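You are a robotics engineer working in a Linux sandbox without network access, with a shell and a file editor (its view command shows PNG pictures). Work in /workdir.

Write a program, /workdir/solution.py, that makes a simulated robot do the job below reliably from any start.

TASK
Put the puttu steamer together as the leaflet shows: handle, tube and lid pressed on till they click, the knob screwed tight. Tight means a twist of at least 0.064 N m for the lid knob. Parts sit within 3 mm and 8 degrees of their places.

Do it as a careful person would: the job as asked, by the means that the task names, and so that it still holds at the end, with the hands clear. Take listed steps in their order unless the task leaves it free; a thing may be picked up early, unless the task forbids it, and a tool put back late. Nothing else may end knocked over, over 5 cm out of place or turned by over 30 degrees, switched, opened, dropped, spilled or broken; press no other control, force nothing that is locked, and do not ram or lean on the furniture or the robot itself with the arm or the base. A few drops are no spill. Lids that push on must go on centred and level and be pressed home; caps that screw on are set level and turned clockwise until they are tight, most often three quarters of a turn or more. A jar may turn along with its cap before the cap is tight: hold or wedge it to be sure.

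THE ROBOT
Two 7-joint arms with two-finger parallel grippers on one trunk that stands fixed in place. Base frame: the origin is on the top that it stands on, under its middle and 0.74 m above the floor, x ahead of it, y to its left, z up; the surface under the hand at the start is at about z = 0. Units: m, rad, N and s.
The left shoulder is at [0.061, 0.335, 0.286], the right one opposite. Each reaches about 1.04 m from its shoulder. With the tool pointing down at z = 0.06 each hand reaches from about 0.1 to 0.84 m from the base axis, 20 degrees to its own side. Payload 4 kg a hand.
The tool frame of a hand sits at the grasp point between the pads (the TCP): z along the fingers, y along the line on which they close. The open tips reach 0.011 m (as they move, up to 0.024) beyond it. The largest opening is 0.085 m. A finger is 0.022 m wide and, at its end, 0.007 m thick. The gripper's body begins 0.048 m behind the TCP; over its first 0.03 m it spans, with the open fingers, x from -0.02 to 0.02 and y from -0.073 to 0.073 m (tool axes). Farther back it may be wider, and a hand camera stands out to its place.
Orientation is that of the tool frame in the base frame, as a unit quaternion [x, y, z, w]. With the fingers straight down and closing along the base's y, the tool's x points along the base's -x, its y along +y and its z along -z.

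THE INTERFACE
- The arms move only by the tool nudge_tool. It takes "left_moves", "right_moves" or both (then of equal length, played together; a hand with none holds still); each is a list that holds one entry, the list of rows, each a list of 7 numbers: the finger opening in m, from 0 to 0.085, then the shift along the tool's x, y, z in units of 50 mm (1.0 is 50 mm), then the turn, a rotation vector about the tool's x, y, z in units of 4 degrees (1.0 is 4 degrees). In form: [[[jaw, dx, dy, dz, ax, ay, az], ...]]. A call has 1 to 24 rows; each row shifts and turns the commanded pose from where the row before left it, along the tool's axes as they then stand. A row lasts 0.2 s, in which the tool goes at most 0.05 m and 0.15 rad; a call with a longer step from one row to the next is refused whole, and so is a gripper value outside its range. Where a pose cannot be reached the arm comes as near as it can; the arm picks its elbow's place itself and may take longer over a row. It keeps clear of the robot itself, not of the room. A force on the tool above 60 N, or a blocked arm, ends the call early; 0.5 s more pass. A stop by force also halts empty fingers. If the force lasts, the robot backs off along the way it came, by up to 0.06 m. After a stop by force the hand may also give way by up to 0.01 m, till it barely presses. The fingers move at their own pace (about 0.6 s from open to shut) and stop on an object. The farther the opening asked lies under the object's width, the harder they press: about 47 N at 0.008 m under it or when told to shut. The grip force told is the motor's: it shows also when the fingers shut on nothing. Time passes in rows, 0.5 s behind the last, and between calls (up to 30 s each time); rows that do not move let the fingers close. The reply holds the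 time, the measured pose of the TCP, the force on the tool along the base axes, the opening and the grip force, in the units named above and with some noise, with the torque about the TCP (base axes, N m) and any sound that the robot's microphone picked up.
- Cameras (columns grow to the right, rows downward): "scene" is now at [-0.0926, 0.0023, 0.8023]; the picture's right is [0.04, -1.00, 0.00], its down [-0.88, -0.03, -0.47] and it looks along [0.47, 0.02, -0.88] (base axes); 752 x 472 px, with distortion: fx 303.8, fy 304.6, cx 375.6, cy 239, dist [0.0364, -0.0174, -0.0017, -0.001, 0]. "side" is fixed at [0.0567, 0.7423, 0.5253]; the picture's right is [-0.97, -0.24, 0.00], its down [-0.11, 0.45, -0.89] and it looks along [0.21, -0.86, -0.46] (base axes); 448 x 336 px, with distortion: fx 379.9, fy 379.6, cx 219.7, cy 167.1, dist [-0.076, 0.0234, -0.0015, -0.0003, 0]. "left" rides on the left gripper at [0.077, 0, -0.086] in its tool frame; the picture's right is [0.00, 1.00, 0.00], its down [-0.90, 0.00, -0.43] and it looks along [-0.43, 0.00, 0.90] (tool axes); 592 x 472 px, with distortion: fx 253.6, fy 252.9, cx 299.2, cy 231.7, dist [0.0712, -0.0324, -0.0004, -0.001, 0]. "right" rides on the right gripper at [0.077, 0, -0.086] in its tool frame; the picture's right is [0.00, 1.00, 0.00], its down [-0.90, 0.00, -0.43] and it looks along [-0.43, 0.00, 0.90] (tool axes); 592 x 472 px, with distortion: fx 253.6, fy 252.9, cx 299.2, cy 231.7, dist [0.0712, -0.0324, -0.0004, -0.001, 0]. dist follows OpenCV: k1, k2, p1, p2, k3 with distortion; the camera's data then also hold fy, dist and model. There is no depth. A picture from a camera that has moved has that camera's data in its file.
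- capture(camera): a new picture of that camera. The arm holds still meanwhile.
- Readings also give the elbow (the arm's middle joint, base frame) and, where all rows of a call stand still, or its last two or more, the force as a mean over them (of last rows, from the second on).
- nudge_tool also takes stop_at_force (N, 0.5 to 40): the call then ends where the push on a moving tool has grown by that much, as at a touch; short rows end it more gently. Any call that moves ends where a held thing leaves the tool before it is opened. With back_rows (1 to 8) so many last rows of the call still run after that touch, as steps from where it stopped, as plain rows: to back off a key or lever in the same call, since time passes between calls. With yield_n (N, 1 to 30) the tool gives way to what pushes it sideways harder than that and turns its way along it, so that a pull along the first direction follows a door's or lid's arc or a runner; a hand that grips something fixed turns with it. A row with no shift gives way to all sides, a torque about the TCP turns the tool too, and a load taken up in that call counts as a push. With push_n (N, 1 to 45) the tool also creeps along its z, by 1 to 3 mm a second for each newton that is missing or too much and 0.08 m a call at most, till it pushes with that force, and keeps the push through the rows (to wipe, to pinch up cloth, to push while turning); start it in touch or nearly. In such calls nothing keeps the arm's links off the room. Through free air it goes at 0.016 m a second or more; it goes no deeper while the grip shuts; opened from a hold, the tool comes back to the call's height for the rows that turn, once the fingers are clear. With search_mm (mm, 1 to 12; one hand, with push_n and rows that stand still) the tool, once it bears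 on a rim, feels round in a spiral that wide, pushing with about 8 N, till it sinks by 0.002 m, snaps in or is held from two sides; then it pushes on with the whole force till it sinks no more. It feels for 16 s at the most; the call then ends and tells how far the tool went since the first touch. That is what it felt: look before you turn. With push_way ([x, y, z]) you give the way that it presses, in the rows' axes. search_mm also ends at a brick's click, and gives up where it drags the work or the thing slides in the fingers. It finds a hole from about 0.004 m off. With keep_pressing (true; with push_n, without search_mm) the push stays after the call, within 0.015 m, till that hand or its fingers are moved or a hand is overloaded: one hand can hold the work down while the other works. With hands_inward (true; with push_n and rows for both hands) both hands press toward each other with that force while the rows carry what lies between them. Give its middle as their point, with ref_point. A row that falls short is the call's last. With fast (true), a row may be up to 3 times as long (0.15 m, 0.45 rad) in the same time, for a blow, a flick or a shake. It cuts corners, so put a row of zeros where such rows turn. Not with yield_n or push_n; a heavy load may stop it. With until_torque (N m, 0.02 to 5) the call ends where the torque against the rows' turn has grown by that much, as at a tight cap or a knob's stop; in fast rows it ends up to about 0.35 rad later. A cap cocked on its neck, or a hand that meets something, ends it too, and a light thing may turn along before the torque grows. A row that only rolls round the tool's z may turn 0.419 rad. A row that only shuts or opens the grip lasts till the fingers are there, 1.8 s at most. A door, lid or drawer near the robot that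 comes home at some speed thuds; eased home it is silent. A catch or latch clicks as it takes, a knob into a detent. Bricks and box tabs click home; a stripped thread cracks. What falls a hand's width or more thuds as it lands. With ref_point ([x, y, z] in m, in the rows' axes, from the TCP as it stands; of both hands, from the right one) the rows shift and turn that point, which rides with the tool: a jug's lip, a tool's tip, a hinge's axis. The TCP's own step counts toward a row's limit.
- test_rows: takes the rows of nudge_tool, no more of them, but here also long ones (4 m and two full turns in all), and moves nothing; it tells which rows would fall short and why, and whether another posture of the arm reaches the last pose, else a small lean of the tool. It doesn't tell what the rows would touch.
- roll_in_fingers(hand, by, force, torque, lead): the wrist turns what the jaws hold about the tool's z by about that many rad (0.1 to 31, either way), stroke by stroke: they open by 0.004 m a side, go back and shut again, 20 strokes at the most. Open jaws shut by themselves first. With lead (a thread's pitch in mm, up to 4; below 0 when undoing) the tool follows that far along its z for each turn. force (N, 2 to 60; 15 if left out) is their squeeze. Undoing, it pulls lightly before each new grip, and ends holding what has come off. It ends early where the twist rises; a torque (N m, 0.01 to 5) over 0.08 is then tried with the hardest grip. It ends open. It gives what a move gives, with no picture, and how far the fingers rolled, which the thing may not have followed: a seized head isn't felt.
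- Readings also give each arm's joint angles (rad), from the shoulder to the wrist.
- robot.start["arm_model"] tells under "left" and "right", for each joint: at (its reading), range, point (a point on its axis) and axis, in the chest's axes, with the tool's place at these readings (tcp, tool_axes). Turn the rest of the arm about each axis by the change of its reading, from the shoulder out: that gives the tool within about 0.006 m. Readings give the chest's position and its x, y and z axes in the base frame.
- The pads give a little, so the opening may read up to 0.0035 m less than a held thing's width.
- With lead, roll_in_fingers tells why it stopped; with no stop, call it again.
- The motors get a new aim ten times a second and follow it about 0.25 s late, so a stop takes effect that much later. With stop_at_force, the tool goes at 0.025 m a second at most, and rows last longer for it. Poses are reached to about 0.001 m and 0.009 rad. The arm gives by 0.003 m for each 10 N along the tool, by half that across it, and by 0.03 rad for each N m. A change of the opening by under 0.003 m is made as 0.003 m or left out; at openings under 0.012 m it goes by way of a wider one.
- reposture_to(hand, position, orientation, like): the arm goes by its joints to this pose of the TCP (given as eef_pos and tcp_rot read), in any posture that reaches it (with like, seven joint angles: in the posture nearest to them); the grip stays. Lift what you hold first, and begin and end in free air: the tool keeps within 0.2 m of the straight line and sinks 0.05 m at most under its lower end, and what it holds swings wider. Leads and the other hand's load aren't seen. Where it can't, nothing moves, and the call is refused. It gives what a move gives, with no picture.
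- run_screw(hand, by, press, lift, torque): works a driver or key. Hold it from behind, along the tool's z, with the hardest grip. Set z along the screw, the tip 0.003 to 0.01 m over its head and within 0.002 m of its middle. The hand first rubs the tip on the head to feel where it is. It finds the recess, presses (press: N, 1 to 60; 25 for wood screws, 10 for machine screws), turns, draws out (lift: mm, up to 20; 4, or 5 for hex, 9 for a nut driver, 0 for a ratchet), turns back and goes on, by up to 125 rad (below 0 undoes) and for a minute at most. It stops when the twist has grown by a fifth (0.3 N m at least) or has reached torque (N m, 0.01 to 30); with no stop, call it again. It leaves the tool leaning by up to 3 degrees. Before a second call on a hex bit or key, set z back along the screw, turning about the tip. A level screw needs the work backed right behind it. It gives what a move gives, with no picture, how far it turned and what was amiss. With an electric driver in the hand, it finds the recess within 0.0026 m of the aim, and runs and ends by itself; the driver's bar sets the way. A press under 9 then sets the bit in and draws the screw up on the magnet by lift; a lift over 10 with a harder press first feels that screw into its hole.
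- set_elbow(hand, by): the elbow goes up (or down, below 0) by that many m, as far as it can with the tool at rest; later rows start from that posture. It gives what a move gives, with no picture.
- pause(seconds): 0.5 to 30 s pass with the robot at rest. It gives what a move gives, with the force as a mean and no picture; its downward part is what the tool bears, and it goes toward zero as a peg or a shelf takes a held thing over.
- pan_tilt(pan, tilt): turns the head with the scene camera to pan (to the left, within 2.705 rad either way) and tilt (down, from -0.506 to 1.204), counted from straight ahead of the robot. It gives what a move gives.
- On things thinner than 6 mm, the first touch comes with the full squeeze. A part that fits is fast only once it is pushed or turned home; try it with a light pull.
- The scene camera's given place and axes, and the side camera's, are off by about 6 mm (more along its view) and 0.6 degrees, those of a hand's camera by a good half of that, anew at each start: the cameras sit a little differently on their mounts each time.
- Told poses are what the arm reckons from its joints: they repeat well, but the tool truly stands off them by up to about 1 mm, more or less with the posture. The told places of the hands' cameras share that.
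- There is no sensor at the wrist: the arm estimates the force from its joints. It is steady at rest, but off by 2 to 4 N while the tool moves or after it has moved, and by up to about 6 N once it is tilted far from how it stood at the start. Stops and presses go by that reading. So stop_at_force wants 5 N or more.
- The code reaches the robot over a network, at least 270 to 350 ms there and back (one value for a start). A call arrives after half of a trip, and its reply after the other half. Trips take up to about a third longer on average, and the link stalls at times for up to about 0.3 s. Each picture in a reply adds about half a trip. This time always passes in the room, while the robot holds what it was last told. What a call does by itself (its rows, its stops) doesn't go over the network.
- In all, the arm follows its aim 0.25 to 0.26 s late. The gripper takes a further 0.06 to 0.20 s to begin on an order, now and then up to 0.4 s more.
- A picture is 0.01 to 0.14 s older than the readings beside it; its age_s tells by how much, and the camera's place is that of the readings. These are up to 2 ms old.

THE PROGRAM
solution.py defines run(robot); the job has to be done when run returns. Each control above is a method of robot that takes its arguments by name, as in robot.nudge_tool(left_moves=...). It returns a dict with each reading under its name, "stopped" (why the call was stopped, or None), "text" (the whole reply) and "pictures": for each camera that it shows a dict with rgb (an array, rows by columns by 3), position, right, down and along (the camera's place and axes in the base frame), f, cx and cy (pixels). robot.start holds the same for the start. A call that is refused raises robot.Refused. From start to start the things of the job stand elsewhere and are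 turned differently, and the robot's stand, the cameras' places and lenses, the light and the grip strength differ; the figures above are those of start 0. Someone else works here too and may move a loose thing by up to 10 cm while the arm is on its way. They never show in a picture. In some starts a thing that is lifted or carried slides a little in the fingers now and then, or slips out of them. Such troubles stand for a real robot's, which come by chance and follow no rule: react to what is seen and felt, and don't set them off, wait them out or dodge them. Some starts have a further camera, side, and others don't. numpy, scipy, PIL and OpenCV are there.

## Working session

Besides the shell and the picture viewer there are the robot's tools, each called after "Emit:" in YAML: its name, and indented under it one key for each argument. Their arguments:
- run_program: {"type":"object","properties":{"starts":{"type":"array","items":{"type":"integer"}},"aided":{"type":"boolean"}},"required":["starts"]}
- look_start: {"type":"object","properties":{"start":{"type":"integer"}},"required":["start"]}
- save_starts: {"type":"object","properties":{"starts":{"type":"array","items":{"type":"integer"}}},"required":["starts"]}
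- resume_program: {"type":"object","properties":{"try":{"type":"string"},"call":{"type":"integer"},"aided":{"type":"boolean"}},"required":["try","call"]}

Start 0 reads:
time_s: 0.0
left_eef_pos: [0.347, 0.1455, 0.381]
left_tcp_rot: [0.0, 1.0, 0.0, 0.0]
left_ft_force: [0.0, 0.0, 0.0]
left_torque: [0.0, 0.0, 0.0]
left_gripper_width: 0.0853
left_finger_force: 0.0
left_joint angles: [0.148, 0.086, -0.464, 1.541, 0.038, 1.524, 2.529]
left_elbow: [0.0941, 0.331, 0.705]
right_eef_pos: [0.4202, -0.1868, 0.3226]
right_tcp_rot: [0.0, 1.0, 0.0, 0.001]
right_ft_force: [0.0, 0.0, 0.0]
right_torque: [0.0, 0.0, 0.0]
right_gripper_width: 0.0853
right_finger_force: 0.0
right_joint angles: [-0.257, 0.284, -0.833, 1.573, 0.213, 1.377, 2.545]
right_elbow: [0.1682, -0.3659, 0.6909]
chest position: [0.0, -0.0, 0.2858]
chest axes: [[1.0, 0.0004, 0.0], [-0.0004, 1.0, 0.0], [0.0, 0.0, 1.0]]
head pan, tilt: [0.035, 1.077]
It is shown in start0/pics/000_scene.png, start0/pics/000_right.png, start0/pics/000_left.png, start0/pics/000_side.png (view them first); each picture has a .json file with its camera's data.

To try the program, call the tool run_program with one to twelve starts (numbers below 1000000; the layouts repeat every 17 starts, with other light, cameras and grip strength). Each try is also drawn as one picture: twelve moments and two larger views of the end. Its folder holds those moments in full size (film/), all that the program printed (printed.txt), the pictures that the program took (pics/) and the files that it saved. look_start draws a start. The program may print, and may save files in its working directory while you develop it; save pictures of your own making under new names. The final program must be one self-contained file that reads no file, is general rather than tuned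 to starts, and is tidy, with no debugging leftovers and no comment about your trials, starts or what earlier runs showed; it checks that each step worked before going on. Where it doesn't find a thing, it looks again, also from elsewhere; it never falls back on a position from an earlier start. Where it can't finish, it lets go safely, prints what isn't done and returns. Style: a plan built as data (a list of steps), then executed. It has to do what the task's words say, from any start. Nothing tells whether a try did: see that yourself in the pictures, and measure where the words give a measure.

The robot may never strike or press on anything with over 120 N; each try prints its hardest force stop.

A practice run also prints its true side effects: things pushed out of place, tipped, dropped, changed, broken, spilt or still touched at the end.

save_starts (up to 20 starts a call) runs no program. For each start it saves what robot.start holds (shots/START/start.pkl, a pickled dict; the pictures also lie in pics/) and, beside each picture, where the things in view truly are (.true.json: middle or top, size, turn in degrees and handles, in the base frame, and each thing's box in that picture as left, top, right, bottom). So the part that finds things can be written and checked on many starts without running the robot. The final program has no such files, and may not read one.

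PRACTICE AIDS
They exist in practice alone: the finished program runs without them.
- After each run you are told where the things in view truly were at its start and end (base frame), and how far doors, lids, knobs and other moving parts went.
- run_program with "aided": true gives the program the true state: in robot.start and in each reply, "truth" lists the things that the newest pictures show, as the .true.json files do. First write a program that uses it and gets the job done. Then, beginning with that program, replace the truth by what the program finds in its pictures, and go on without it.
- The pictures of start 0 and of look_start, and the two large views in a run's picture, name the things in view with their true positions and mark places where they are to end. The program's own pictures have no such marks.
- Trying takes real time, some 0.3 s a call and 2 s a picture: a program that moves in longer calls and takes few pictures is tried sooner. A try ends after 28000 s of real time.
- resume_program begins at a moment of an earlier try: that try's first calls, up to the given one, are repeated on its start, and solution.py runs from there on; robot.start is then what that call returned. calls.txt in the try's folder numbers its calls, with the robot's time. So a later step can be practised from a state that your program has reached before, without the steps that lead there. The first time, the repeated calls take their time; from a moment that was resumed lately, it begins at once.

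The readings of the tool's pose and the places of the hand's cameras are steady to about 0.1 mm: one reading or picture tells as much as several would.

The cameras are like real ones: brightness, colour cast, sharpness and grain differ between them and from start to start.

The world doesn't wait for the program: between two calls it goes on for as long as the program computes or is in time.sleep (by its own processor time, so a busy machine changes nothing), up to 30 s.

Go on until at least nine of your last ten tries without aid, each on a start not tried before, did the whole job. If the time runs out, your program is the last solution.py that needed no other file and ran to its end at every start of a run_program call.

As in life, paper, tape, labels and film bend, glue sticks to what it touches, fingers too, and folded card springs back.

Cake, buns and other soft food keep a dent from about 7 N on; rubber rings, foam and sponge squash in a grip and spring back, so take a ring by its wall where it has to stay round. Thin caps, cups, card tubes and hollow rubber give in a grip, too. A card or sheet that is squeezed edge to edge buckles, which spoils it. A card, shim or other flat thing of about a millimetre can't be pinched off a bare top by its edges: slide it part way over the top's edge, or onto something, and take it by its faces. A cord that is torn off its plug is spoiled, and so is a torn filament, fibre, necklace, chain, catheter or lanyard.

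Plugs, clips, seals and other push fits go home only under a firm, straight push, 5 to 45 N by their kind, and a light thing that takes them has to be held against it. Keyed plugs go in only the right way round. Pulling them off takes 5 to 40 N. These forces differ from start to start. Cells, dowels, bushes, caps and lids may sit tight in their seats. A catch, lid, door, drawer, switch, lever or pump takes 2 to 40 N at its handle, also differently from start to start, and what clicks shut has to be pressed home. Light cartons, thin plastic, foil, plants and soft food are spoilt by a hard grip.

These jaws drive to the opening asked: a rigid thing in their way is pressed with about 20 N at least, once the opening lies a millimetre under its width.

```bash
cd /workdir; ls -laR . | head -50; cat start0/pics/*.json; nproc; free -g; python3 -V
```

```text
.:
total 16
drwxr-xr-x  4 agent agent 4096 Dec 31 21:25 .
drwxr-xr-x 22 root  root  4096 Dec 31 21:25 ..
drwxr-xr-x  2 agent agent 4096 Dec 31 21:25 pics
drwxr-xr-x  3 agent agent 4096 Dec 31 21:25 start0

./pics:
total 8
drwxr-xr-x 2 agent agent 4096 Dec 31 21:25 .
drwxr-xr-x 4 agent agent 4096 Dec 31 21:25 ..

./start0:
total 12
drwxr-xr-x 3 agent agent 4096 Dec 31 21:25 .
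drwxr-xr-x 4 agent agent 4096 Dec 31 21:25 ..
drwxr-xr-x 2 agent agent 4096 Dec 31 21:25 pics

./start0/pics:
total 1492
drwxr-xr-x 2 agent agent   4096 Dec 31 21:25 .
drwxr-xr-x 3 agent agent   4096 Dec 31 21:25 ..
-rw-r--r-- 1 agent agent    270 Jan  1  1970 000_left.json
-rw-r--r-- 1 agent agent 393746 Jan  1  1970 000_left.png
-rw-r--r-- 1 agent agent    275 Jan  1  1970 000_right.json
-rw-r--r-- 1 agent agent 413527 Jan  1  1970 000_right.png
-rw-r--r-- 1 agent agent    278 Jan  1  1970 000_scene.json
-rw-r--r-- 1 agent agent 457565 Jan  1  1970 000_scene.png
-rw-r--r-- 1 agent agent    278 Jan  1  1970 000_side.json
-rw-r--r-- 1 agent agent 232372 Jan  1  1970 000_side.png
{"position": [0.2688, 0.145, 0.4678], "right": [-0.0012, 1.0, 0.0004], "down": [0.902, 0.001, 0.4317], "along": [0.4317, 0.0009, -0.902], "f": 253.6, "cx": 299.2, "cy": 231.7, "fy": 252.9, "dist": [0.0712, -0.0324, -0.0004, -0.001, 0], "model": "radial", "age_s": 0.047}{"position": [0.3428, -0.1868, 0.4086], "right": [-0.0014, 1.0, 0.0007], "down": [0.9017, 0.0009, 0.4324], "along": [0.4324, 0.0012, -0.9017], "f": 253.6, "cx": 299.2, "cy": 231.7, "fy": 252.9, "dist": [0.0712, -0.0324, -0.0004, -0.001, 0], "model": "radial", "age_s": 0.028}{"position": [-0.0926, 0.0023, 0.8023], "right": [0.0352, -0.9994, 0.0], "down": [-0.8797, -0.0309, -0.4746], "along": [0.4743, 0.0167, -0.8802], "f": 303.8, "cx": 375.6, "cy": 239.0, "fy": 304.6, "dist": [0.0364, -0.0174, -0.0017, -0.001, 0], "model": "radial", "age_s": 0.036}{"position": [0.0567, 0.7423, 0.5253], "right": [-0.9707, -0.2402, 0.0], "down": [-0.1113, 0.4498, -0.8861], "along": [0.2128, -0.8602, -0.4634], "f": 379.9, "cx": 219.7, "cy": 167.1, "fy": 379.6, "dist": [-0.076, 0.0234, -0.0015, -0.0003, 0], "model": "radial", "age_s": 0.091}2
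               total        used        free      shared  buff/cache   available
Mem:               3           0           3           0           0           3
Swap:              0           0           0
Python 3.13.15
```

View /workdir/start0/pics/000_scene.png

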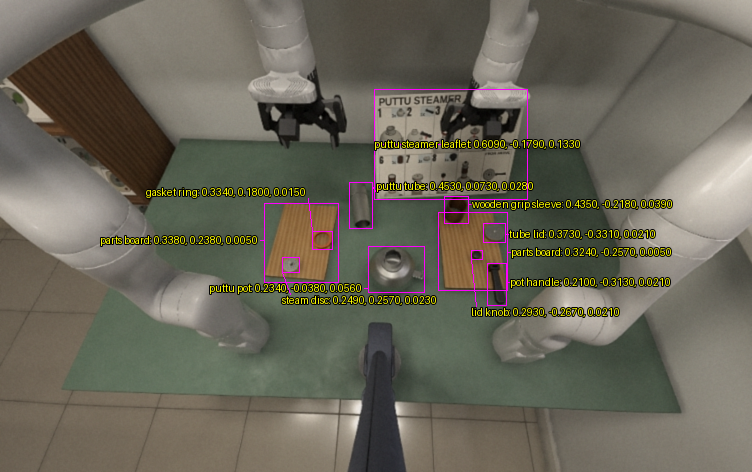

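View /workdir/start0/pics/000_right.png

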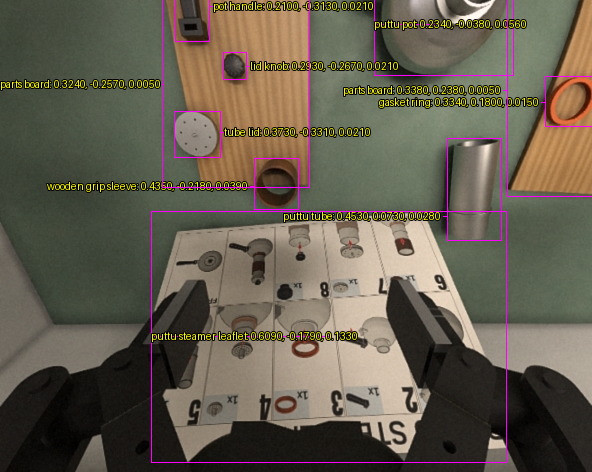

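View /workdir/start0/pics/000_left.png

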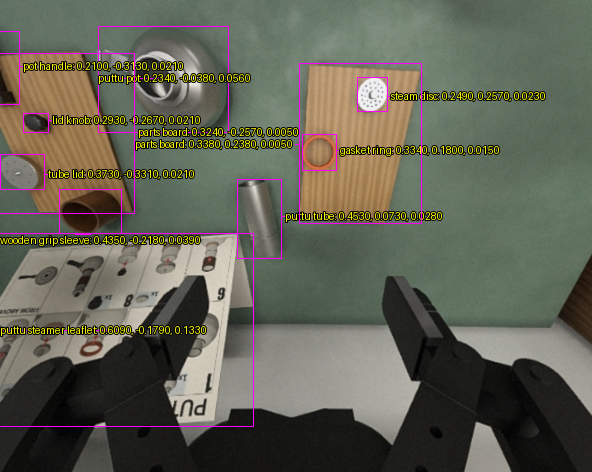

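View /workdir/start0/pics/000_side.png

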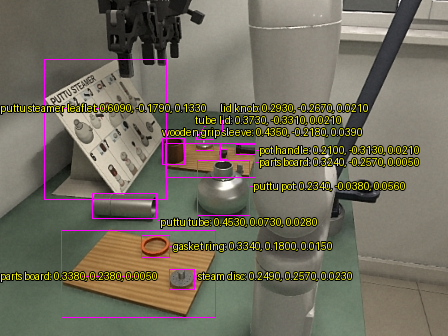

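Emit:
save_starts:
  starts: [0,1,2,3,4,5,6,7,8,9,10,11,12,13,14,15,16]

```text
shots/0: start.pkl, pics/000_scene.true.json, pics/000_right.true.json, pics/000_left.true.json, pics/000_side.true.json
shots/1: start.pkl, pics/000_scene.true.json, pics/000_right.true.json, pics/000_left.true.json, pics/000_side.true.json
shots/2: start.pkl, pics/000_scene.true.json, pics/000_right.true.json, pics/000_left.true.json, pics/000_side.true.json
shots/3: start.pkl, pics/000_scene.true.json, pics/000_right.true.json, pics/000_left.true.json, pics/000_side.true.json
shots/4: start.pkl, pics/000_scene.true.json, pics/000_right.true.json, pics/000_left.true.json, pics/000_side.true.json
shots/5: start.pkl, pics/000_scene.true.json, pics/000_right.true.json, pics/000_left.true.json, pics/000_side.true.json
shots/6: start.pkl, pics/000_scene.true.json, pics/000_right.true.json, pics/000_left.true.json, pics/000_side.true.json
shots/7: start.pkl, pics/000_scene.true.json, pics/000_right.true.json, pics/000_left.true.json, pics/000_side.true.json
shots/8: start.pkl, pics/000_scene.true.json, pics/000_right.true.json, pics/000_left.true.json, pics/000_side.true.json
shots/9: start.pkl, pics/000_scene.true.json, pics/000_right.true.json, pics/000_left.true.json, pics/000_side.true.json
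shots/10: start.pkl, pics/000_scene.true.json, pics/000_right.true.json, pics/000_left.true.json, pics/000_side.true.json
shots/11: start.pkl, pics/000_scene.true.json, pics/000_right.true.json, pics/000_left.true.json, pics/000_side.true.json
shots/12: start.pkl, pics/000_scene.true.json, pics/000_right.true.json, pics/000_left.true.json, pics/000_side.true.json
shots/13: start.pkl, pics/000_scene.true.json, pics/000_right.true.json, pics/000_left.true.json, pics/000_side.true.json
shots/14: start.pkl, pics/000_scene.true.json, pics/000_right.true.json, pics/000_left.true.json, pics/000_side.true.json
shots/15: start.pkl, pics/000_scene.true.json, pics/000_right.true.json, pics/000_left.true.json, pics/000_side.true.json
shots/16: start.pkl, pics/000_scene.true.json, pics/000_right.true.json, pics/000_left.true.json, pics/000_side.true.json
```

```bash
cd /workdir; ls -R shots/0; cat shots/0/pics/000_scene.true.json; echo; python3 -c "
import pickle
s=pickle.load(open('shots/0/start.pkl','rb'))
for k,v in s.items():
    if k=='pictures':
        for c,p in v.items(): print(c,{a:(b if a!='rgb' else b.shape) for a,b in p.items()})
    else: print(k,repr(v))
"; pip list 2>/dev/null
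```

```text
shots/0:
pics
start.pkl

shots/0/pics:
000_left.json
000_left.png
000_left.true.json
000_right.json
000_right.png
000_right.true.json
000_scene.json
000_scene.png
000_scene.true.json
000_side.json
000_side.png
000_side.true.json
{"time_s": 0.0, "things": [{"name": "puttu pot", "centre": [0.234, -0.038, 0.056], "size": [0.153, 0.13, 0.112], "yaw": -108.0, "tilt": 0, "foot_top_z": [0.0, 0.112], "box": [368, 246, 424, 292]}, {"name": "gasket ring", "centre": [0.334, 0.18, 0.015], "size": [0.058, 0.058, 0.009], "yaw": 72.0, "tilt": 0, "foot_top_z": [0.01, 0.019], "box": [312, 231, 332, 249]}, {"name": "steam disc", "centre": [0.249, 0.257, 0.023], "size": [0.045, 0.045, 0.025], "yaw": -41.0, "tilt": 0, "foot_top_z": [0.01, 0.035], "box": [282, 257, 299, 272]}, {"name": "wooden grip sleeve", "centre": [0.435, -0.218, 0.039], "size": [0.06, 0.06, 0.058], "yaw": 47.0, "tilt": 0, "foot_top_z": [0.01, 0.068], "box": [444, 196, 468, 223]}, {"name": "puttu tube", "centre": [0.453, 0.073, 0.028], "size": [0.057, 0.057, 0.14], "yaw": -77.0, "tilt": 91, "foot_top_z": [-0.011, 0.067], "box": [349, 182, 372, 228]}, {"name": "tube lid", "centre": [0.373, -0.331, 0.021], "size": [0.059, 0.059, 0.021], "yaw": 37.0, "tilt": 0, "foot_top_z": [0.01, 0.031], "box": [483, 223, 505, 242]}, {"name": "lid knob", "centre": [0.293, -0.267, 0.021], "size": [0.026, 0.026, 0.022], "yaw": -111.0, "tilt": 0, "foot_top_z": [0.01, 0.032], "box": [471, 250, 482, 259]}, {"name": "pot handle", "centre": [0.21, -0.313, 0.021], "size": [0.11, 0.026, 0.022], "yaw": -178.0, "tilt": 0, "foot_top_z": [0.01, 0.032], "box": [487, 263, 506, 305]}, {"name": "puttu steamer leaflet", "centre": [0.609, -0.179, 0.133], "size": [0.42, 0.193, 0.265], "yaw": -85.0, "tilt": 0, "foot_top_z": [0.0, 0.265], "box": [374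, 89, 527, 199]}, {"name": "parts board", "centre": [0.324, -0.257, 0.005], "size": [0.17, 0.25, 0.01], "yaw": -89.0, "tilt": 0, "foot_top_z": [0.0, 0.01], "box": [438, 212, 507, 290]}, {"name": "parts board", "centre": [0.338, 0.238, 0.005], "size": [0.17, 0.25, 0.01], "yaw": -93.0, "tilt": 0, "foot_top_z": [0.0, 0.01], "box": [264, 203, 338, 282]}]}
stopped None
text 'time_s: 0.0\nleft_eef_pos: [0.347, 0.1455, 0.381]\nleft_tcp_rot: [0.0, 1.0, 0.0, 0.0]\nleft_ft_force: [0.0, 0.0, 0.0]\nleft_torque: [0.0, 0.0, 0.0]\nleft_gripper_width: 0.0853\nleft_finger_force: 0.0\nleft_joint angles: [0.148, 0.086, -0.464, 1.541, 0.038, 1.524, 2.529]\nleft_elbow: [0.0941, 0.331, 0.705]\nright_eef_pos: [0.4202, -0.1868, 0.3226]\nright_tcp_rot: [0.0, 1.0, 0.0, 0.001]\nright_ft_force: [0.0, 0.0, 0.0]\nright_torque: [0.0, 0.0, 0.0]\nright_gripper_width: 0.0853\nright_finger_force: 0.0\nright_joint angles: [-0.257, 0.284, -0.833, 1.573, 0.213, 1.377, 2.545]\nright_elbow: [0.1682, -0.3659, 0.6909]\nchest position: [0.0, -0.0, 0.2858]\nchest axes: [[1.0, 0.0004, 0.0], [-0.0004, 1.0, 0.0], [0.0, 0.0, 1.0]]\nhead pan, tilt: [0.035, 1.077]'
time_s 0.0
left_eef_pos [0.347, 0.1455, 0.381]
left_tcp_rot [0.0, 1.0, 0.0, 0.0]
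left_ft_force [0.0, 0.0, 0.0]
left_torque [0.0, 0.0, 0.0]
left_gripper_width 0.0853
left_finger_force 0.0
left_joint angles [0.148, 0.086, -0.464, 1.541, 0.038, 1.524, 2.529]
left_elbow [0.0941, 0.331, 0.705]
right_eef_pos [0.4202, -0.1868, 0.3226]
right_tcp_rot [0.0, 1.0, 0.0, 0.001]
right_ft_force [0.0, 0.0, 0.0]
right_torque [0.0, 0.0, 0.0]
right_gripper_width 0.0853
right_finger_force 0.0
right_joint angles [-0.257, 0.284, -0.833, 1.573, 0.213, 1.377, 2.545]
right_elbow [0.1682, -0.3659, 0.6909]
chest position [0.0, -0.0, 0.2858]
chest axes [[1.0, 0.0004, 0.0], [-0.0004, 1.0, 0.0], [0.0, 0.0, 1.0]]
head pan, tilt [0.035, 1.077]
scene {'position': array([-0.0926,  0.0023,  0.8023]), 'right': array([ 0.0352, -0.9994,  0.    ]), 'down': array([-0.8797, -0.0309, -0.4746]), 'along': array([ 0.4743,  0.0167, -0.8802]), 'f': 303.8, 'cx': 375.6, 'cy': 239.0, 'fy': 304.6, 'dist': array([ 0.0364, -0.0174, -0.0017, -0.001 ,  0.    ]), 'model': 'radial', 'age_s': 0.036, 'rgb': (472, 752, 3)}
right {'position': array([ 0.3428, -0.1868,  0.4086]), 'right': array([-1.4e-03,  1.0e+00,  7.0e-04]), 'down': array([9.017e-01, 9.000e-04, 4.324e-01]), 'along': array([ 0.4324,  0.0012, -0.9017]), 'f': 253.6, 'cx': 299.2, 'cy': 231.7, 'fy': 252.9, 'dist': array([ 0.0712, -0.0324, -0.0004, -0.001 ,  0.    ]), 'model': 'radial', 'age_s': 0.028, 'rgb': (472, 592, 3)}
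left {'position': array([0.2688, 0.145 , 0.4678]), 'right': array([-1.2e-03,  1.0e+00,  4.0e-04]), 'down': array([0.902 , 0.001 , 0.4317]), 'along': array([ 4.317e-01,  9.000e-04, -9.020e-01]), 'f': 253.6, 'cx': 299.2, 'cy': 231.7, 'fy': 252.9, 'dist': array([ 0.0712, -0.0324, -0.0004, -0.001 ,  0.    ]), 'model': 'radial', 'age_s': 0.047, 'rgb': (472, 592, 3)}
side {'position': array([0.0567, 0.7423, 0.5253]), 'right': array([-0.9707, -0.2402,  0.    ]), 'down': array([-0.1113,  0.4498, -0.8861]), 'along': array([ 0.2128, -0.8602, -0.4634]), 'f': 379.9, 'cx': 219.7, 'cy': 167.1, 'fy': 379.6, 'dist': array([-0.076 ,  0.0234, -0.0015, -0.0003,  0.    ]), 'model': 'radial', 'age_s': 0.091, 'rgb': (336, 448, 3)}
arm_model {'left': {'at': [0.14748, 0.08622, -0.46426, 1.54113, 0.03892, 1.52367, 2.52898], 'range': [[-3.05433, 3.05433], [-2.19911, 2.19911], [-3.05433, 3.05433], [0.03491, 2.53073], [-3.05433, 3.05433], [-2.04204, 2.04204], [-3.05433, 3.05433]], 'point': [[0.06, 0.33, -0.1283], [0.0608, 0.3353, 0.0], [0.0796, 0.339, 0.2096], [0.0939, 0.3311, 0.4195], [0.2607, 0.2062, 0.4099], [0.3472, 0.1453, 0.4048], [0.347, 0.1452, 0.2374]], 'axis': [[0.0, 0.0, -1.0], [0.147, 0.9891, 0.0], [0.0852, -0.0127, 0.9963], [0.5727, 0.8188, -0.0386], [0.8175, -0.574, -0.0474], [0.5747, 0.8184, 0.0003], [-0.0001, 0.0004, -1.0]], 'slides': [False, False, False, False, False, False, False], 'tcp': [0.347, 0.1453, 0.0953], 'tool_axes': [[-1.0, -0.0004, 0.0001], [-0.0004, 1.0, 0.0004], [-0.0001, 0.0004, -1.0]]}, 'right': {'at': [-0.25691, 0.28484, -0.8327, 1.57289, 0.21328, 1.37741, 2.54539], 'range': [[-3.05433, 3.05433], [-2.19911, 2.19911], [-3.05433, 3.05433], [0.03491, 2.53073], [-3.05433, 3.05433], [-2.04204, 2.04204], [-3.05433, 3.05433]], 'point': [[0.06, -0.33, -0.1283], [0.0586, -0.3352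, 0.0], [0.1142, -0.3564, 0.2019], [0.1681, -0.3661, 0.4052], [0.334, -0.2459, 0.3667], [0.4199, -0.1873, 0.3464], [0.42, -0.187, 0.179]], 'axis': [[0.0, 0.0, 1.0], [0.2541, 0.9672, 0.0], [-0.2718, 0.0714, -0.9597], [-0.5157, 0.8312, 0.2079], [-0.812, -0.5515, 0.1911], [-0.5619, 0.8272, 0.0001], [-0.0009, -0.0007, 1.0]], 'slides': [False, False, False, False, False, False, False], 'tcp': [0.4201, -0.1869, 0.0369], 'tool_axes': [[-1.0, -0.0005, -0.0009], [-0.0005, 1.0, 0.0007], [0.0009, 0.0007, -1.0]]}}
```

```bash
cd /workdir; python3 -c "
import json,pickle
for i in range(17):
    s=pickle.load(open(f'shots/{i}/start.pkl','rb'))
    print('---',i,s['left_eef_pos'],s['right_eef_pos'],s['left_tcp_rot'],s['chest position'],s['head pan, tilt'],s['pictures']['scene']['position'],s['pictures']['side']['position'])
    for t in json.load(open(f'shots/{i}/pics/000_scene.true.json'))['things']:
        print('  ',t['name'].ljust(22),t['centre'],t['size'],t['yaw'],t['tilt'],t['foot_top_z'])
"
python3 -c "
from PIL import Image
ims=[Image.open(f'shots/{i}/pics/000_scene.png').crop((176,40,576,340)) for i in range(17)]
W=Image.new('RGB',(400*5,300*4))
for i,m in enumerate(ims): W.paste(m,((i%5)*400,(i//5)*300))
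W.save('/tmp/m.png')
"; python3 -c "import cv2,scipy,numpy;print(cv2.__version__,scipy.__version__,numpy.__version__)"; python3 -c "import matplotlib"; python3 -c "import sklearn"; python3 -c "import torch"; which gcc g++ cc
```

```text
--- 0 [0.347, 0.1455, 0.381] [0.4202, -0.1868, 0.3226] [0.0, 1.0, 0.0, 0.0] [0.0, -0.0, 0.2858] [0.035, 1.077] [-0.0926  0.0023  0.8023] [0.0567 0.7423 0.5253]
   puttu pot              [0.234, -0.038, 0.056] [0.153, 0.13, 0.112] -108.0 0 [0.0, 0.112]
   gasket ring            [0.334, 0.18, 0.015] [0.058, 0.058, 0.009] 72.0 0 [0.01, 0.019]
   steam disc             [0.249, 0.257, 0.023] [0.045, 0.045, 0.025] -41.0 0 [0.01, 0.035]
   wooden grip sleeve     [0.435, -0.218, 0.039] [0.06, 0.06, 0.058] 47.0 0 [0.01, 0.068]
   puttu tube             [0.453, 0.073, 0.028] [0.057, 0.057, 0.14] -77.0 91 [-0.011, 0.067]
   tube lid               [0.373, -0.331, 0.021] [0.059, 0.059, 0.021] 37.0 0 [0.01, 0.031]
   lid knob               [0.293, -0.267, 0.021] [0.026, 0.026, 0.022] -111.0 0 [0.01, 0.032]
   pot handle             [0.21, -0.313, 0.021] [0.11, 0.026, 0.022] -178.0 0 [0.01, 0.032]
   puttu steamer leaflet  [0.609, -0.179, 0.133] [0.42, 0.193, 0.265] -85.0 0 [0.0, 0.265]
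   parts board            [0.324, -0.257, 0.005] [0.17, 0.25, 0.01] -89.0 0 [0.0, 0.01]
   parts board            [0.338, 0.238, 0.005] [0.17, 0.25, 0.01] -93.0 0 [0.0, 0.01]
--- 1 [0.4519, 0.0852, 0.2976] [0.4611, -0.2876, 0.2904] [0.0, 1.0, 0.0, 0.001] [-0.0001, 0.0001, 0.2857] [-0.255, 1.026] [-0.0911 -0.018   0.8058] [-0.256   0.415   0.5114]
   puttu pot              [0.325, -0.098, 0.056] [0.153, 0.13, 0.112] -29.0 0 [0.0, 0.112]
   gasket ring            [0.438, 0.149, 0.015] [0.058, 0.058, 0.009] 103.0 0 [0.01, 0.019]
   steam disc             [0.331, 0.049, 0.023] [0.045, 0.045, 0.025] -138.0 0 [0.01, 0.035]
   wooden grip sleeve     [0.456, -0.279, 0.034] [0.06, 0.06, 0.058] -45.0 11 [0.0, 0.069]
   puttu tube             [0.347, 0.14, 0.038] [0.057, 0.057, 0.14] 49.0 91 [0.008, 0.068]
   tube lid               [0.431, -0.399, 0.021] [0.059, 0.059, 0.021] 15.0 0 [0.01, 0.031]
   lid knob               [0.304, -0.214, 0.011] [0.026, 0.026, 0.022] 16.0 180 [0.0, 0.022]
   pot handle             [0.291, -0.426, 0.021] [0.11, 0.026, 0.022] 70.0 0 [0.01, 0.032]
   puttu steamer leaflet  [0.623, -0.253, 0.133] [0.42, 0.193, 0.265] -91.0 0 [0.0, 0.265]
   parts board            [0.314, 0.131, 0.005] [0.17, 0.25, 0.01] -97.0 0 [0.0, 0.01]
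   parts board            [0.321, -0.371, 0.005] [0.17, 0.25, 0.01] -92.0 0 [0.0, 0.01]
--- 2 [0.4381, 0.1385, 0.3405] [0.4496, -0.3052, 0.3264] [0.0, 1.0, 0.0, 0.0] [-0.0001, 0.0001, 0.2861] [-0.194, 1.107] [-0.096  -0.0125  0.8003] [0.0742 0.7595 0.3908]
   puttu pot              [0.232, -0.111, 0.056] [0.153, 0.13, 0.112] -67.0 0 [0.0, 0.112]
   gasket ring            [0.292, 0.123, 0.015] [0.058, 0.058, 0.009] 54.0 0 [0.01, 0.019]
   steam disc             [0.41, 0.093, 0.023] [0.045, 0.045, 0.025] -100.0 0 [0.01, 0.035]
   wooden grip sleeve     [0.321, -0.268, 0.035] [0.06, 0.06, 0.058] -34.0 15 [-0.003, 0.074]
   puttu tube             [0.329, 0.223, 0.035] [0.057, 0.057, 0.14] 170.0 97 [-0.006, 0.075]
   tube lid               [0.229, -0.297, 0.021] [0.059, 0.059, 0.021] 70.0 0 [0.01, 0.031]
   lid knob               [0.402, -0.35, 0.021] [0.026, 0.026, 0.022] -108.0 0 [0.01, 0.032]
   pot handle             [0.269, -0.454, 0.021] [0.11, 0.026, 0.022] 82.0 0 [0.01, 0.032]
   puttu steamer leaflet  [0.606, -0.296, 0.133] [0.42, 0.193, 0.265] -89.0 0 [0.0, 0.265]
   parts board            [0.34, 0.13, 0.005] [0.17, 0.25, 0.01] -87.0 0 [0.0, 0.01]
   parts board            [0.325, -0.37, 0.005] [0.17, 0.25, 0.01] -90.0 0 [0.0, 0.01]
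--- 3 [0.4088, 0.2103, 0.298] [0.4237, -0.1786, 0.3073] [-0.001, 1.0, 0.0, 0.0] [0.0002, 0.0001, 0.2859] [0.161, 1.201] [-0.1027  0.0092  0.7945] [0.3565 0.7902 0.45  ]
   puttu pot              [0.228, -0.076, 0.056] [0.153, 0.13, 0.112] 11.0 0 [0.0, 0.112]
   gasket ring            [0.364, 0.119, 0.015] [0.058, 0.058, 0.009] 72.0 0 [0.01, 0.019]
   steam disc             [0.241, 0.192, 0.023] [0.045, 0.045, 0.025] 133.0 0 [0.01, 0.035]
   wooden grip sleeve     [0.311, -0.36, 0.039] [0.06, 0.06, 0.058] -80.0 0 [0.01, 0.068]
   puttu tube             [0.327, 0.215, 0.038] [0.057, 0.057, 0.14] -124.0 91 [0.008, 0.068]
   tube lid               [0.428, -0.389, 0.021] [0.059, 0.059, 0.021] 153.0 0 [0.01, 0.031]
   lid knob               [0.298, -0.251, 0.021] [0.026, 0.026, 0.022] -176.0 0 [0.01, 0.032]
   pot handle             [0.38, -0.266, 0.021] [0.11, 0.026, 0.022] 92.0 0 [0.01, 0.032]
   puttu steamer leaflet  [0.609, -0.247, 0.133] [0.42, 0.193, 0.265] -88.0 0 [0.0, 0.265]
   parts board            [0.31, 0.178, 0.005] [0.17, 0.25, 0.01] -97.0 0 [0.0, 0.01]
   parts board            [0.325, -0.32, 0.005] [0.17, 0.25, 0.01] -90.0 0 [0.0, 0.01]
--- 4 [0.4207, 0.1856, 0.3461] [0.4768, -0.2599, 0.2875] [-0.001, 1.0, -0.001, 0.0] [-0.0, 0.0, 0.2858] [-0.101, 1.077] [-0.0928 -0.0069  0.8023] [-0.0122  0.7666  0.3514]
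   puttu pot              [0.289, -0.09, 0.056] [0.153, 0.13, 0.112] -151.0 0 [0.0, 0.112]
   gasket ring            [0.23, 0.119, 0.015] [0.058, 0.058, 0.009] -48.0 0 [0.01, 0.019]
   steam disc             [0.234, 0.273, 0.02] [0.045, 0.045, 0.025] 31.0 30 [-0.007, 0.046]
   wooden grip sleeve     [0.441, -0.269, 0.039] [0.06, 0.06, 0.058] -128.0 0 [0.01, 0.068]
   puttu tube             [0.32, 0.086, 0.035] [0.057, 0.057, 0.14] -117.0 98 [-0.014, 0.084]
   tube lid               [0.321, -0.402, 0.02] [0.059, 0.059, 0.021] -93.0 20 [-0.001, 0.041]
   lid knob               [0.284, -0.276, 0.021] [0.026, 0.026, 0.022] -51.0 0 [0.01, 0.032]
   pot handle             [0.194, -0.392, 0.02] [0.11, 0.026, 0.022] -33.0 10 [0.0, 0.039]
   puttu steamer leaflet  [0.615, -0.201, 0.133] [0.42, 0.193, 0.265] -93.0 0 [0.0, 0.265]
   parts board            [0.324, -0.313, 0.005] [0.17, 0.25, 0.01] -87.0 0 [0.0, 0.01]
   parts board            [0.325, 0.18, 0.005] [0.17, 0.25, 0.01] -90.0 0 [0.0, 0.01]
--- 5 [0.4565, 0.4945, 0.35] [0.3762, 0.0051, 0.3784] [-0.002, 1.0, -0.001, 0.0] [-0.0, -0.0, 0.2857] [0.229, 1.086] [-0.0948  0.015   0.8017] [0.0823 0.9452 0.5794]
   puttu pot              [0.2, 0.119, 0.056] [0.153, 0.13, 0.112] 35.0 0 [0.0, 0.112]
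   gasket ring            [0.358, 0.24, 0.013] [0.058, 0.058, 0.009] -103.0 18 [-0.002, 0.028]
   steam disc             [0.17, 0.407, 0.023] [0.045, 0.045, 0.025] 48.0 0 [0.01, 0.035]
   wooden grip sleeve     [0.348, -0.211, 0.039] [0.06, 0.06, 0.058] 180.0 0 [0.01, 0.068]
   puttu tube             [0.412, 0.399, 0.035] [0.057, 0.057, 0.14] 22.0 97 [-0.002, 0.072]
   tube lid               [0.263, -0.265, 0.018] [0.059, 0.059, 0.021] -165.0 16 [-0.002, 0.038]
   lid knob               [0.346, -0.11, 0.021] [0.026, 0.026, 0.022] 177.0 0 [0.01, 0.032]
   pot handle             [0.164, -0.21, 0.021] [0.11, 0.026, 0.022] 113.0 0 [0.01, 0.032]
   puttu steamer leaflet  [0.549, 0.012, 0.133] [0.42, 0.193, 0.265] -98.0 0 [0.0, 0.265]
   parts board            [0.275, 0.33, 0.005] [0.17, 0.25, 0.01] -90.0 0 [0.0, 0.01]
   parts board            [0.275, -0.17, 0.005] [0.17, 0.25, 0.01] -90.0 0 [0.0, 0.01]
--- 6 [0.4453, 0.115, 0.3199] [0.408, -0.2112, 0.3738] [-0.001, 1.0, 0.0, 0.0] [0.0002, -0.0001, 0.2859] [-0.29, 1.094] [-0.0966 -0.0189  0.801 ] [0.066  0.7093 0.4026]
   puttu pot              [0.259, -0.092, 0.056] [0.153, 0.13, 0.112] 13.0 0 [0.0, 0.112]
   gasket ring            [0.192, 0.098, 0.013] [0.058, 0.058, 0.009] -146.0 18 [-0.004, 0.03]
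   steam disc             [0.441, 0.082, 0.023] [0.045, 0.045, 0.025] 161.0 0 [0.01, 0.035]
   wooden grip sleeve     [0.396, -0.383, 0.039] [0.06, 0.06, 0.058] 164.0 0 [0.01, 0.068]
   puttu tube             [0.42, 0.184, 0.037] [0.057, 0.057, 0.14] -59.0 92 [-0.002, 0.077]
   tube lid               [0.266, -0.445, 0.021] [0.059, 0.059, 0.021] 9.0 0 [0.01, 0.031]
   lid knob               [0.323, -0.293, 0.011] [0.026, 0.026, 0.022] 46.0 4 [-0.001, 0.024]
   pot handle             [0.211, -0.323, 0.021] [0.11, 0.026, 0.022] -120.0 0 [0.01, 0.032]
   parts board            [0.325, 0.128, 0.005] [0.17, 0.25, 0.01] -94.0 0 [0.0, 0.01]
   puttu steamer leaflet  [0.616, -0.276, 0.133] [0.42, 0.193, 0.265] -91.0 0 [0.0, 0.265]
   parts board            [0.32, -0.386, 0.005] [0.17, 0.25, 0.01] -91.0 0 [0.0, 0.01]
--- 7 [0.3735, 0.2684, 0.327] [0.3757, -0.0093, 0.3752] [-0.001, 1.0, 0.0, 0.001] [-0.0001, -0.0, 0.2858] [-0.173, 1.018] [-0.0894 -0.0123  0.8063] [-0.0057  0.8466  0.4356]
   puttu pot              [0.331, 0.071, 0.056] [0.153, 0.13, 0.112] 160.0 0 [0.0, 0.112]
   gasket ring            [0.328, 0.214, 0.015] [0.058, 0.058, 0.009] -14.0 0 [0.01, 0.019]
   steam disc             [0.437, 0.297, 0.023] [0.045, 0.045, 0.025] 35.0 0 [0.01, 0.035]
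   wooden grip sleeve     [0.358, -0.283, 0.039] [0.06, 0.06, 0.058] -108.0 0 [0.01, 0.068]
   puttu tube             [0.356, 0.337, 0.038] [0.057, 0.057, 0.14] 8.0 91 [0.008, 0.068]
   tube lid               [0.454, -0.281, 0.019] [0.059, 0.059, 0.021] -23.0 18 [-0.003, 0.041]
   lid knob               [0.25, -0.215, 0.021] [0.026, 0.026, 0.022] -59.0 0 [0.01, 0.032]
   pot handle             [0.278, -0.13, 0.02] [0.11, 0.026, 0.022] 120.0 11 [0.0, 0.041]
   parts board            [0.324, 0.295, 0.005] [0.17, 0.25, 0.01] -89.0 0 [0.0, 0.01]
   puttu steamer leaflet  [0.618, -0.094, 0.133] [0.42, 0.193, 0.265] -92.0 0 [0.0, 0.265]
   parts board            [0.327, -0.224, 0.005] [0.17, 0.25, 0.01] -94.0 0 [0.0, 0.01]
--- 8 [0.4403, 0.1316, 0.2762] [0.3646, -0.279, 0.3459] [0.0, 1.0, 0.0, 0.0] [0.0001, 0.0, 0.2858] [-0.346, 1.197] [-0.1018 -0.0209  0.7855] [0.1218 0.8085 0.4258]
   puttu pot              [0.308, -0.072, 0.056] [0.153, 0.13, 0.112] 177.0 0 [0.0, 0.112]
   gasket ring            [0.354, 0.256, 0.013] [0.058, 0.058, 0.009] 121.0 18 [-0.003, 0.03]
   steam disc             [0.326, 0.088, 0.023] [0.045, 0.045, 0.025] 133.0 0 [0.01, 0.035]
   wooden grip sleeve     [0.442, -0.276, 0.039] [0.06, 0.06, 0.058] 152.0 0 [0.01, 0.068]
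   puttu tube             [0.41, 0.15, 0.038] [0.057, 0.057, 0.14] 51.0 91 [0.008, 0.068]
   tube lid               [0.442, -0.395, 0.018] [0.059, 0.059, 0.021] 100.0 15 [-0.003, 0.038]
   lid knob               [0.143, -0.366, 0.011] [0.026, 0.026, 0.022] -34.0 180 [0.0, 0.022]
   pot handle             [0.304, -0.241, 0.021] [0.11, 0.026, 0.022] -143.0 0 [0.01, 0.032]
   parts board            [0.335, 0.165, 0.005] [0.17, 0.25, 0.01] -88.0 0 [0.0, 0.01]
   puttu steamer leaflet  [0.616, -0.073, 0.133] [0.42, 0.193, 0.265] -93.0 0 [0.0, 0.265]
   parts board            [0.325, -0.32, 0.005] [0.17, 0.25, 0.01] -90.0 0 [0.0, 0.01]
--- 9 [0.456, 0.2959, 0.2964] [0.3728, -0.0548, 0.334] [-0.001, 1.0, 0.0, 0.0] [0.0001, -0.0001, 0.2857] [0.29, 1.18] [-0.1028  0.017   0.7958] [0.1845 0.8913 0.407 ]
   puttu pot              [0.238, 0.03, 0.056] [0.153, 0.13, 0.112] -175.0 0 [0.0, 0.112]
   gasket ring            [0.394, 0.286, 0.015] [0.058, 0.058, 0.009] -25.0 0 [0.01, 0.019]
   steam disc             [0.323, 0.163, 0.023] [0.045, 0.045, 0.025] -41.0 0 [0.01, 0.035]
   wooden grip sleeve     [0.395, -0.203, 0.039] [0.06, 0.06, 0.058] -118.0 0 [0.01, 0.068]
   puttu tube             [0.246, 0.338, 0.036] [0.057, 0.057, 0.14] 156.0 90 [0.002, 0.069]
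   tube lid               [0.174, -0.176, 0.021] [0.059, 0.059, 0.021] 148.0 0 [0.01, 0.031]
   lid knob               [0.277, -0.281, 0.021] [0.026, 0.026, 0.022] 66.0 0 [0.01, 0.032]
   pot handle             [0.284, -0.184, 0.021] [0.11, 0.026, 0.022] 172.0 0 [0.01, 0.032]
   puttu steamer leaflet  [0.569, -0.096, 0.133] [0.42, 0.193, 0.265] -91.0 0 [0.0, 0.265]
   parts board            [0.264, 0.263, 0.005] [0.17, 0.25, 0.01] -104.0 0 [0.0, 0.01]
   parts board            [0.281, -0.241, 0.005] [0.17, 0.25, 0.01] -100.0 0 [0.0, 0.01]
--- 10 [0.4294, 0.1653, 0.3583] [0.4774, -0.2597, 0.3231] [0.0, 1.0, 0.001, 0.001] [-0.0, 0.0, 0.2859] [-0.052, 1.052] [-0.0908 -0.0036  0.804 ] [0.2806 0.7459 0.5382]
   puttu pot              [0.332, -0.06, 0.056] [0.153, 0.13, 0.112] 109.0 0 [0.0, 0.112]
   gasket ring            [0.21, 0.101, 0.015] [0.058, 0.058, 0.009] -112.0 0 [0.01, 0.019]
   steam disc             [0.203, 0.25, 0.023] [0.045, 0.045, 0.025] 90.0 0 [0.01, 0.035]
   wooden grip sleeve     [0.363, -0.226, 0.037] [0.06, 0.06, 0.058] 65.0 20 [-0.004, 0.078]
   puttu tube             [0.372, 0.141, 0.038] [0.057, 0.057, 0.14] 84.0 91 [0.008, 0.068]
   tube lid               [0.423, -0.41, 0.019] [0.059, 0.059, 0.021] 74.0 18 [-0.003, 0.041]
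   lid knob               [0.364, -0.335, 0.021] [0.026, 0.026, 0.022] -179.0 0 [0.01, 0.032]
   pot handle             [0.22, -0.247, 0.021] [0.11, 0.026, 0.022] 77.0 0 [0.01, 0.032]
   puttu steamer leaflet  [0.603, -0.179, 0.133] [0.42, 0.193, 0.265] -94.0 0 [0.0, 0.265]
   parts board            [0.328, -0.323, 0.005] [0.17, 0.25, 0.01] -87.0 0 [0.0, 0.01]
   parts board            [0.302, 0.174, 0.005] [0.17, 0.25, 0.01] -95.0 0 [0.0, 0.01]
--- 11 [0.4414, 0.1277, 0.3101] [0.4653, -0.2811, 0.3402] [0.0, 1.0, 0.0, 0.0] [0.0, -0.0001, 0.2859] [-0.25, 1.201] [-0.1038 -0.0144  0.7945] [0.0654 0.7246 0.3913]
   puttu pot              [0.307, -0.079, 0.056] [0.153, 0.13, 0.112] 110.0 0 [0.0, 0.112]
   gasket ring            [0.223, 0.101, 0.014] [0.058, 0.058, 0.009] -155.0 20 [-0.004, 0.032]
   steam disc             [0.222, 0.214, 0.023] [0.045, 0.045, 0.025] -13.0 0 [0.01, 0.035]
   wooden grip sleeve     [0.426, -0.406, 0.036] [0.06, 0.06, 0.058] 167.0 17 [-0.004, 0.076]
   puttu tube             [0.398, 0.168, 0.038] [0.057, 0.057, 0.14] 140.0 91 [0.008, 0.068]
   tube lid               [0.315, -0.394, 0.021] [0.059, 0.059, 0.021] -73.0 0 [0.01, 0.031]
   lid knob               [0.248, -0.409, 0.011] [0.026, 0.026, 0.022] 71.0 4 [-0.001, 0.024]
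   pot handle             [0.256, -0.271, 0.021] [0.11, 0.026, 0.022] 38.0 0 [0.01, 0.032]
   parts board            [0.325, 0.182, 0.005] [0.17, 0.25, 0.01] -88.0 0 [0.0, 0.01]
   puttu steamer leaflet  [0.628, -0.104, 0.133] [0.42, 0.193, 0.265] -89.0 0 [0.0, 0.265]
   parts board            [0.32, -0.319, 0.005] [0.17, 0.25, 0.01] -93.0 0 [0.0, 0.01]
--- 12 [0.437, 0.323, 0.3651] [0.4402, -0.1325, 0.2915] [-0.001, 1.0, 0.0, 0.001] [0.0001, -0.0, 0.2859] [-0.026, 1.101] [-0.0943 -0.0017  0.8006] [0.2136 0.8318 0.53  ]
   puttu pot              [0.25, 0.011, 0.056] [0.153, 0.13, 0.112] 98.0 0 [0.0, 0.112]
   gasket ring            [0.295, 0.173, 0.015] [0.058, 0.058, 0.009] 42.0 0 [0.01, 0.019]
   steam disc             [0.173, 0.326, 0.019] [0.045, 0.045, 0.025] -51.0 25 [-0.006, 0.044]
   wooden grip sleeve     [0.269, -0.219, 0.039] [0.06, 0.06, 0.058] -157.0 0 [0.01, 0.068]
   puttu tube             [0.401, 0.172, 0.035] [0.057, 0.057, 0.14] -55.0 98 [-0.008, 0.079]
   tube lid               [0.333, -0.302, 0.021] [0.059, 0.059, 0.021] -86.0 0 [0.01, 0.031]
   lid knob               [0.247, -0.318, 0.021] [0.026, 0.026, 0.022] 96.0 0 [0.01, 0.032]
   pot handle             [0.171, -0.211, 0.021] [0.11, 0.026, 0.022] -73.0 0 [0.01, 0.032]
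   puttu steamer leaflet  [0.546, -0.183, 0.133] [0.42, 0.193, 0.265] -96.0 0 [0.0, 0.265]
   parts board            [0.266, -0.265, 0.005] [0.17, 0.25, 0.01] -86.0 0 [0.0, 0.01]
   parts board            [0.273, 0.231, 0.005] [0.17, 0.25, 0.01] -90.0 0 [0.0, 0.01]
--- 13 [0.4333, 0.328, 0.3785] [0.4511, -0.0882, 0.2987] [-0.001, 1.0, 0.0, 0.001] [0.0, -0.0001, 0.2858] [0.0, 1.134] [-9.690e-02 -1.000e-04  7.984e-01] [0.4641 0.8104 0.4993]
   puttu pot              [0.23, -0.022, 0.056] [0.153, 0.13, 0.112] -94.0 0 [0.0, 0.112]
   gasket ring            [0.354, 0.142, 0.013] [0.058, 0.058, 0.009] 15.0 19 [-0.002, 0.028]
   steam disc             [0.269, 0.232, 0.023] [0.045, 0.045, 0.025] 101.0 0 [0.01, 0.035]
   wooden grip sleeve     [0.447, -0.255, 0.039] [0.06, 0.06, 0.058] 25.0 0 [0.01, 0.068]
   puttu tube             [0.432, 0.292, 0.035] [0.057, 0.057, 0.14] -52.0 82 [-0.003, 0.074]
   tube lid               [0.384, -0.348, 0.021] [0.059, 0.059, 0.021] 2.0 0 [0.01, 0.031]
   lid knob               [0.286, -0.194, 0.021] [0.026, 0.026, 0.022] 75.0 0 [0.01, 0.032]
   pot handle             [0.262, -0.309, 0.021] [0.11, 0.026, 0.022] 1.0 0 [0.01, 0.032]
   puttu steamer leaflet  [0.606, -0.189, 0.133] [0.42, 0.193, 0.265] -90.0 0 [0.0, 0.265]
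   parts board            [0.325, -0.27, 0.005] [0.17, 0.25, 0.01] -90.0 0 [0.0, 0.01]
   parts board            [0.309, 0.228, 0.005] [0.17, 0.25, 0.01] -85.0 0 [0.0, 0.01]
--- 14 [0.4264, 0.5071, 0.3683] [0.3746, 0.0307, 0.323] [0.0, 1.0, -0.002, 0.001] [0.0, -0.0, 0.286] [0.199, 1.112] [-0.0965  0.0128  0.7999] [0.0313 0.9477 0.499 ]
   puttu pot              [0.288, 0.098, 0.056] [0.153, 0.13, 0.112] -135.0 0 [0.0, 0.112]
   gasket ring            [0.391, 0.276, 0.015] [0.058, 0.058, 0.009] 76.0 0 [0.01, 0.019]
   steam disc             [0.286, 0.418, 0.023] [0.045, 0.045, 0.025] 99.0 0 [0.01, 0.035]
   wooden grip sleeve     [0.339, -0.087, 0.039] [0.06, 0.06, 0.058] 62.0 0 [0.01, 0.068]
   puttu tube             [0.243, 0.298, 0.038] [0.057, 0.057, 0.14] 100.0 91 [0.008, 0.068]
   tube lid               [0.307, -0.259, 0.02] [0.059, 0.059, 0.021] -95.0 20 [-0.001, 0.041]
   lid knob               [0.347, -0.332, 0.012] [0.026, 0.026, 0.022] -109.0 63 [-0.009, 0.033]
   pot handle             [0.174, -0.087, 0.021] [0.11, 0.026, 0.022] 19.0 0 [0.01, 0.032]
   puttu steamer leaflet  [0.578, -0.046, 0.133] [0.42, 0.193, 0.265] -91.0 0 [0.0, 0.265]
   parts board            [0.275, -0.17, 0.005] [0.17, 0.25, 0.01] -90.0 0 [0.0, 0.01]
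   parts board            [0.29, 0.337, 0.005] [0.17, 0.25, 0.01] -91.0 0 [0.0, 0.01]
--- 15 [0.4924, 0.2301, 0.314] [0.4239, -0.177, 0.3373] [-0.002, 1.0, -0.001, -0.001] [0.0001, 0.0001, 0.2858] [-0.155, 1.056] [-0.0919 -0.0107  0.8036] [0.293  0.7739 0.4304]
   puttu pot              [0.244, -0.007, 0.056] [0.153, 0.13, 0.112] -1.0 0 [0.0, 0.112]
   gasket ring            [0.334, 0.249, 0.015] [0.058, 0.058, 0.009] -15.0 0 [0.01, 0.019]
   steam disc             [0.235, 0.119, 0.023] [0.045, 0.045, 0.025] 168.0 0 [0.01, 0.035]
   wooden grip sleeve     [0.387, -0.217, 0.036] [0.06, 0.06, 0.058] -134.0 16 [-0.004, 0.075]
   puttu tube             [0.501, 0.092, 0.028] [0.057, 0.057, 0.14] 134.0 91 [-0.009, 0.065]
   tube lid               [0.422, -0.408, 0.018] [0.059, 0.059, 0.021] 27.0 16 [-0.002, 0.038]
   lid knob               [0.312, -0.244, 0.021] [0.026, 0.026, 0.022] 87.0 0 [0.01, 0.032]
   pot handle             [0.3, -0.331, 0.021] [0.11, 0.026, 0.022] -96.0 0 [0.01, 0.032]
   puttu steamer leaflet  [0.61, -0.166, 0.133] [0.42, 0.193, 0.265] -96.0 0 [0.0, 0.265]
   parts board            [0.325, 0.18, 0.005] [0.17, 0.25, 0.01] -90.0 0 [0.0, 0.01]
   parts board            [0.322, -0.315, 0.005] [0.17, 0.25, 0.01] -91.0 0 [0.0, 0.01]
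--- 16 [0.3471, 0.3017, 0.3545] [0.453, -0.0743, 0.3723] [-0.001, 1.0, 0.0, 0.0] [0.0002, -0.0001, 0.2857] [-0.101, 1.201] [-0.1023 -0.0059  0.7945] [0.2784 1.1977 0.6569]
   puttu pot              [0.231, 0.06, 0.056] [0.153, 0.13, 0.112] 138.0 0 [0.0, 0.112]
   gasket ring            [0.301, 0.242, 0.015] [0.058, 0.058, 0.009] 130.0 0 [0.01, 0.019]
   steam disc             [0.289, 0.377, 0.019] [0.045, 0.045, 0.025] 42.0 23 [-0.005, 0.043]
   wooden grip sleeve     [0.396, -0.162, 0.039] [0.06, 0.06, 0.058] 14.0 0 [0.01, 0.068]
   puttu tube             [0.444, 0.243, 0.036] [0.057, 0.057, 0.14] 135.0 90 [0.002, 0.069]
   tube lid               [0.403, -0.288, 0.021] [0.059, 0.059, 0.021] 144.0 0 [0.01, 0.031]
   lid knob               [0.232, -0.316, 0.012] [0.026, 0.026, 0.022] 150.0 69 [-0.009, 0.033]
   pot handle             [0.19, -0.161, 0.019] [0.11, 0.026, 0.022] -146.0 10 [0.0, 0.039]
   puttu steamer leaflet  [0.601, -0.127, 0.133] [0.42, 0.193, 0.265] -94.0 0 [0.0, 0.265]
   parts board            [0.325, 0.28, 0.005] [0.17, 0.25, 0.01] -90.0 0 [0.0, 0.01]
   parts board            [0.325, -0.22, 0.005] [0.17, 0.25, 0.01] -90.0 0 [0.0, 0.01]
4.12.0 1.16.1 2.3.5Traceback (most recent call last):
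  File "<string>", line 1, in <module>
    import matplotlib
ModuleNotFoundError: No module named 'matplotlib'
Traceback (most recent call last):
  File "<string>", line 1, in <module>
    import sklearn
ModuleNotFoundError: No module named 'sklearn'
Traceback (most recent call last):
  File "<string>", line 1, in <module>
    import torch
ModuleNotFoundError: No module named 'torch'
which: no gcc in (/usr/local/sbin:/usr/local/bin:/usr/sbin:/usr/bin:/sbin:/bin)
which: no g++ in (/usr/local/sbin:/usr/local/bin:/usr/sbin:/usr/bin:/sbin:/bin)
which: no cc in (/usr/local/sbin:/usr/local/bin:/usr/sbin:/usr/bin:/sbin:/bin)
```

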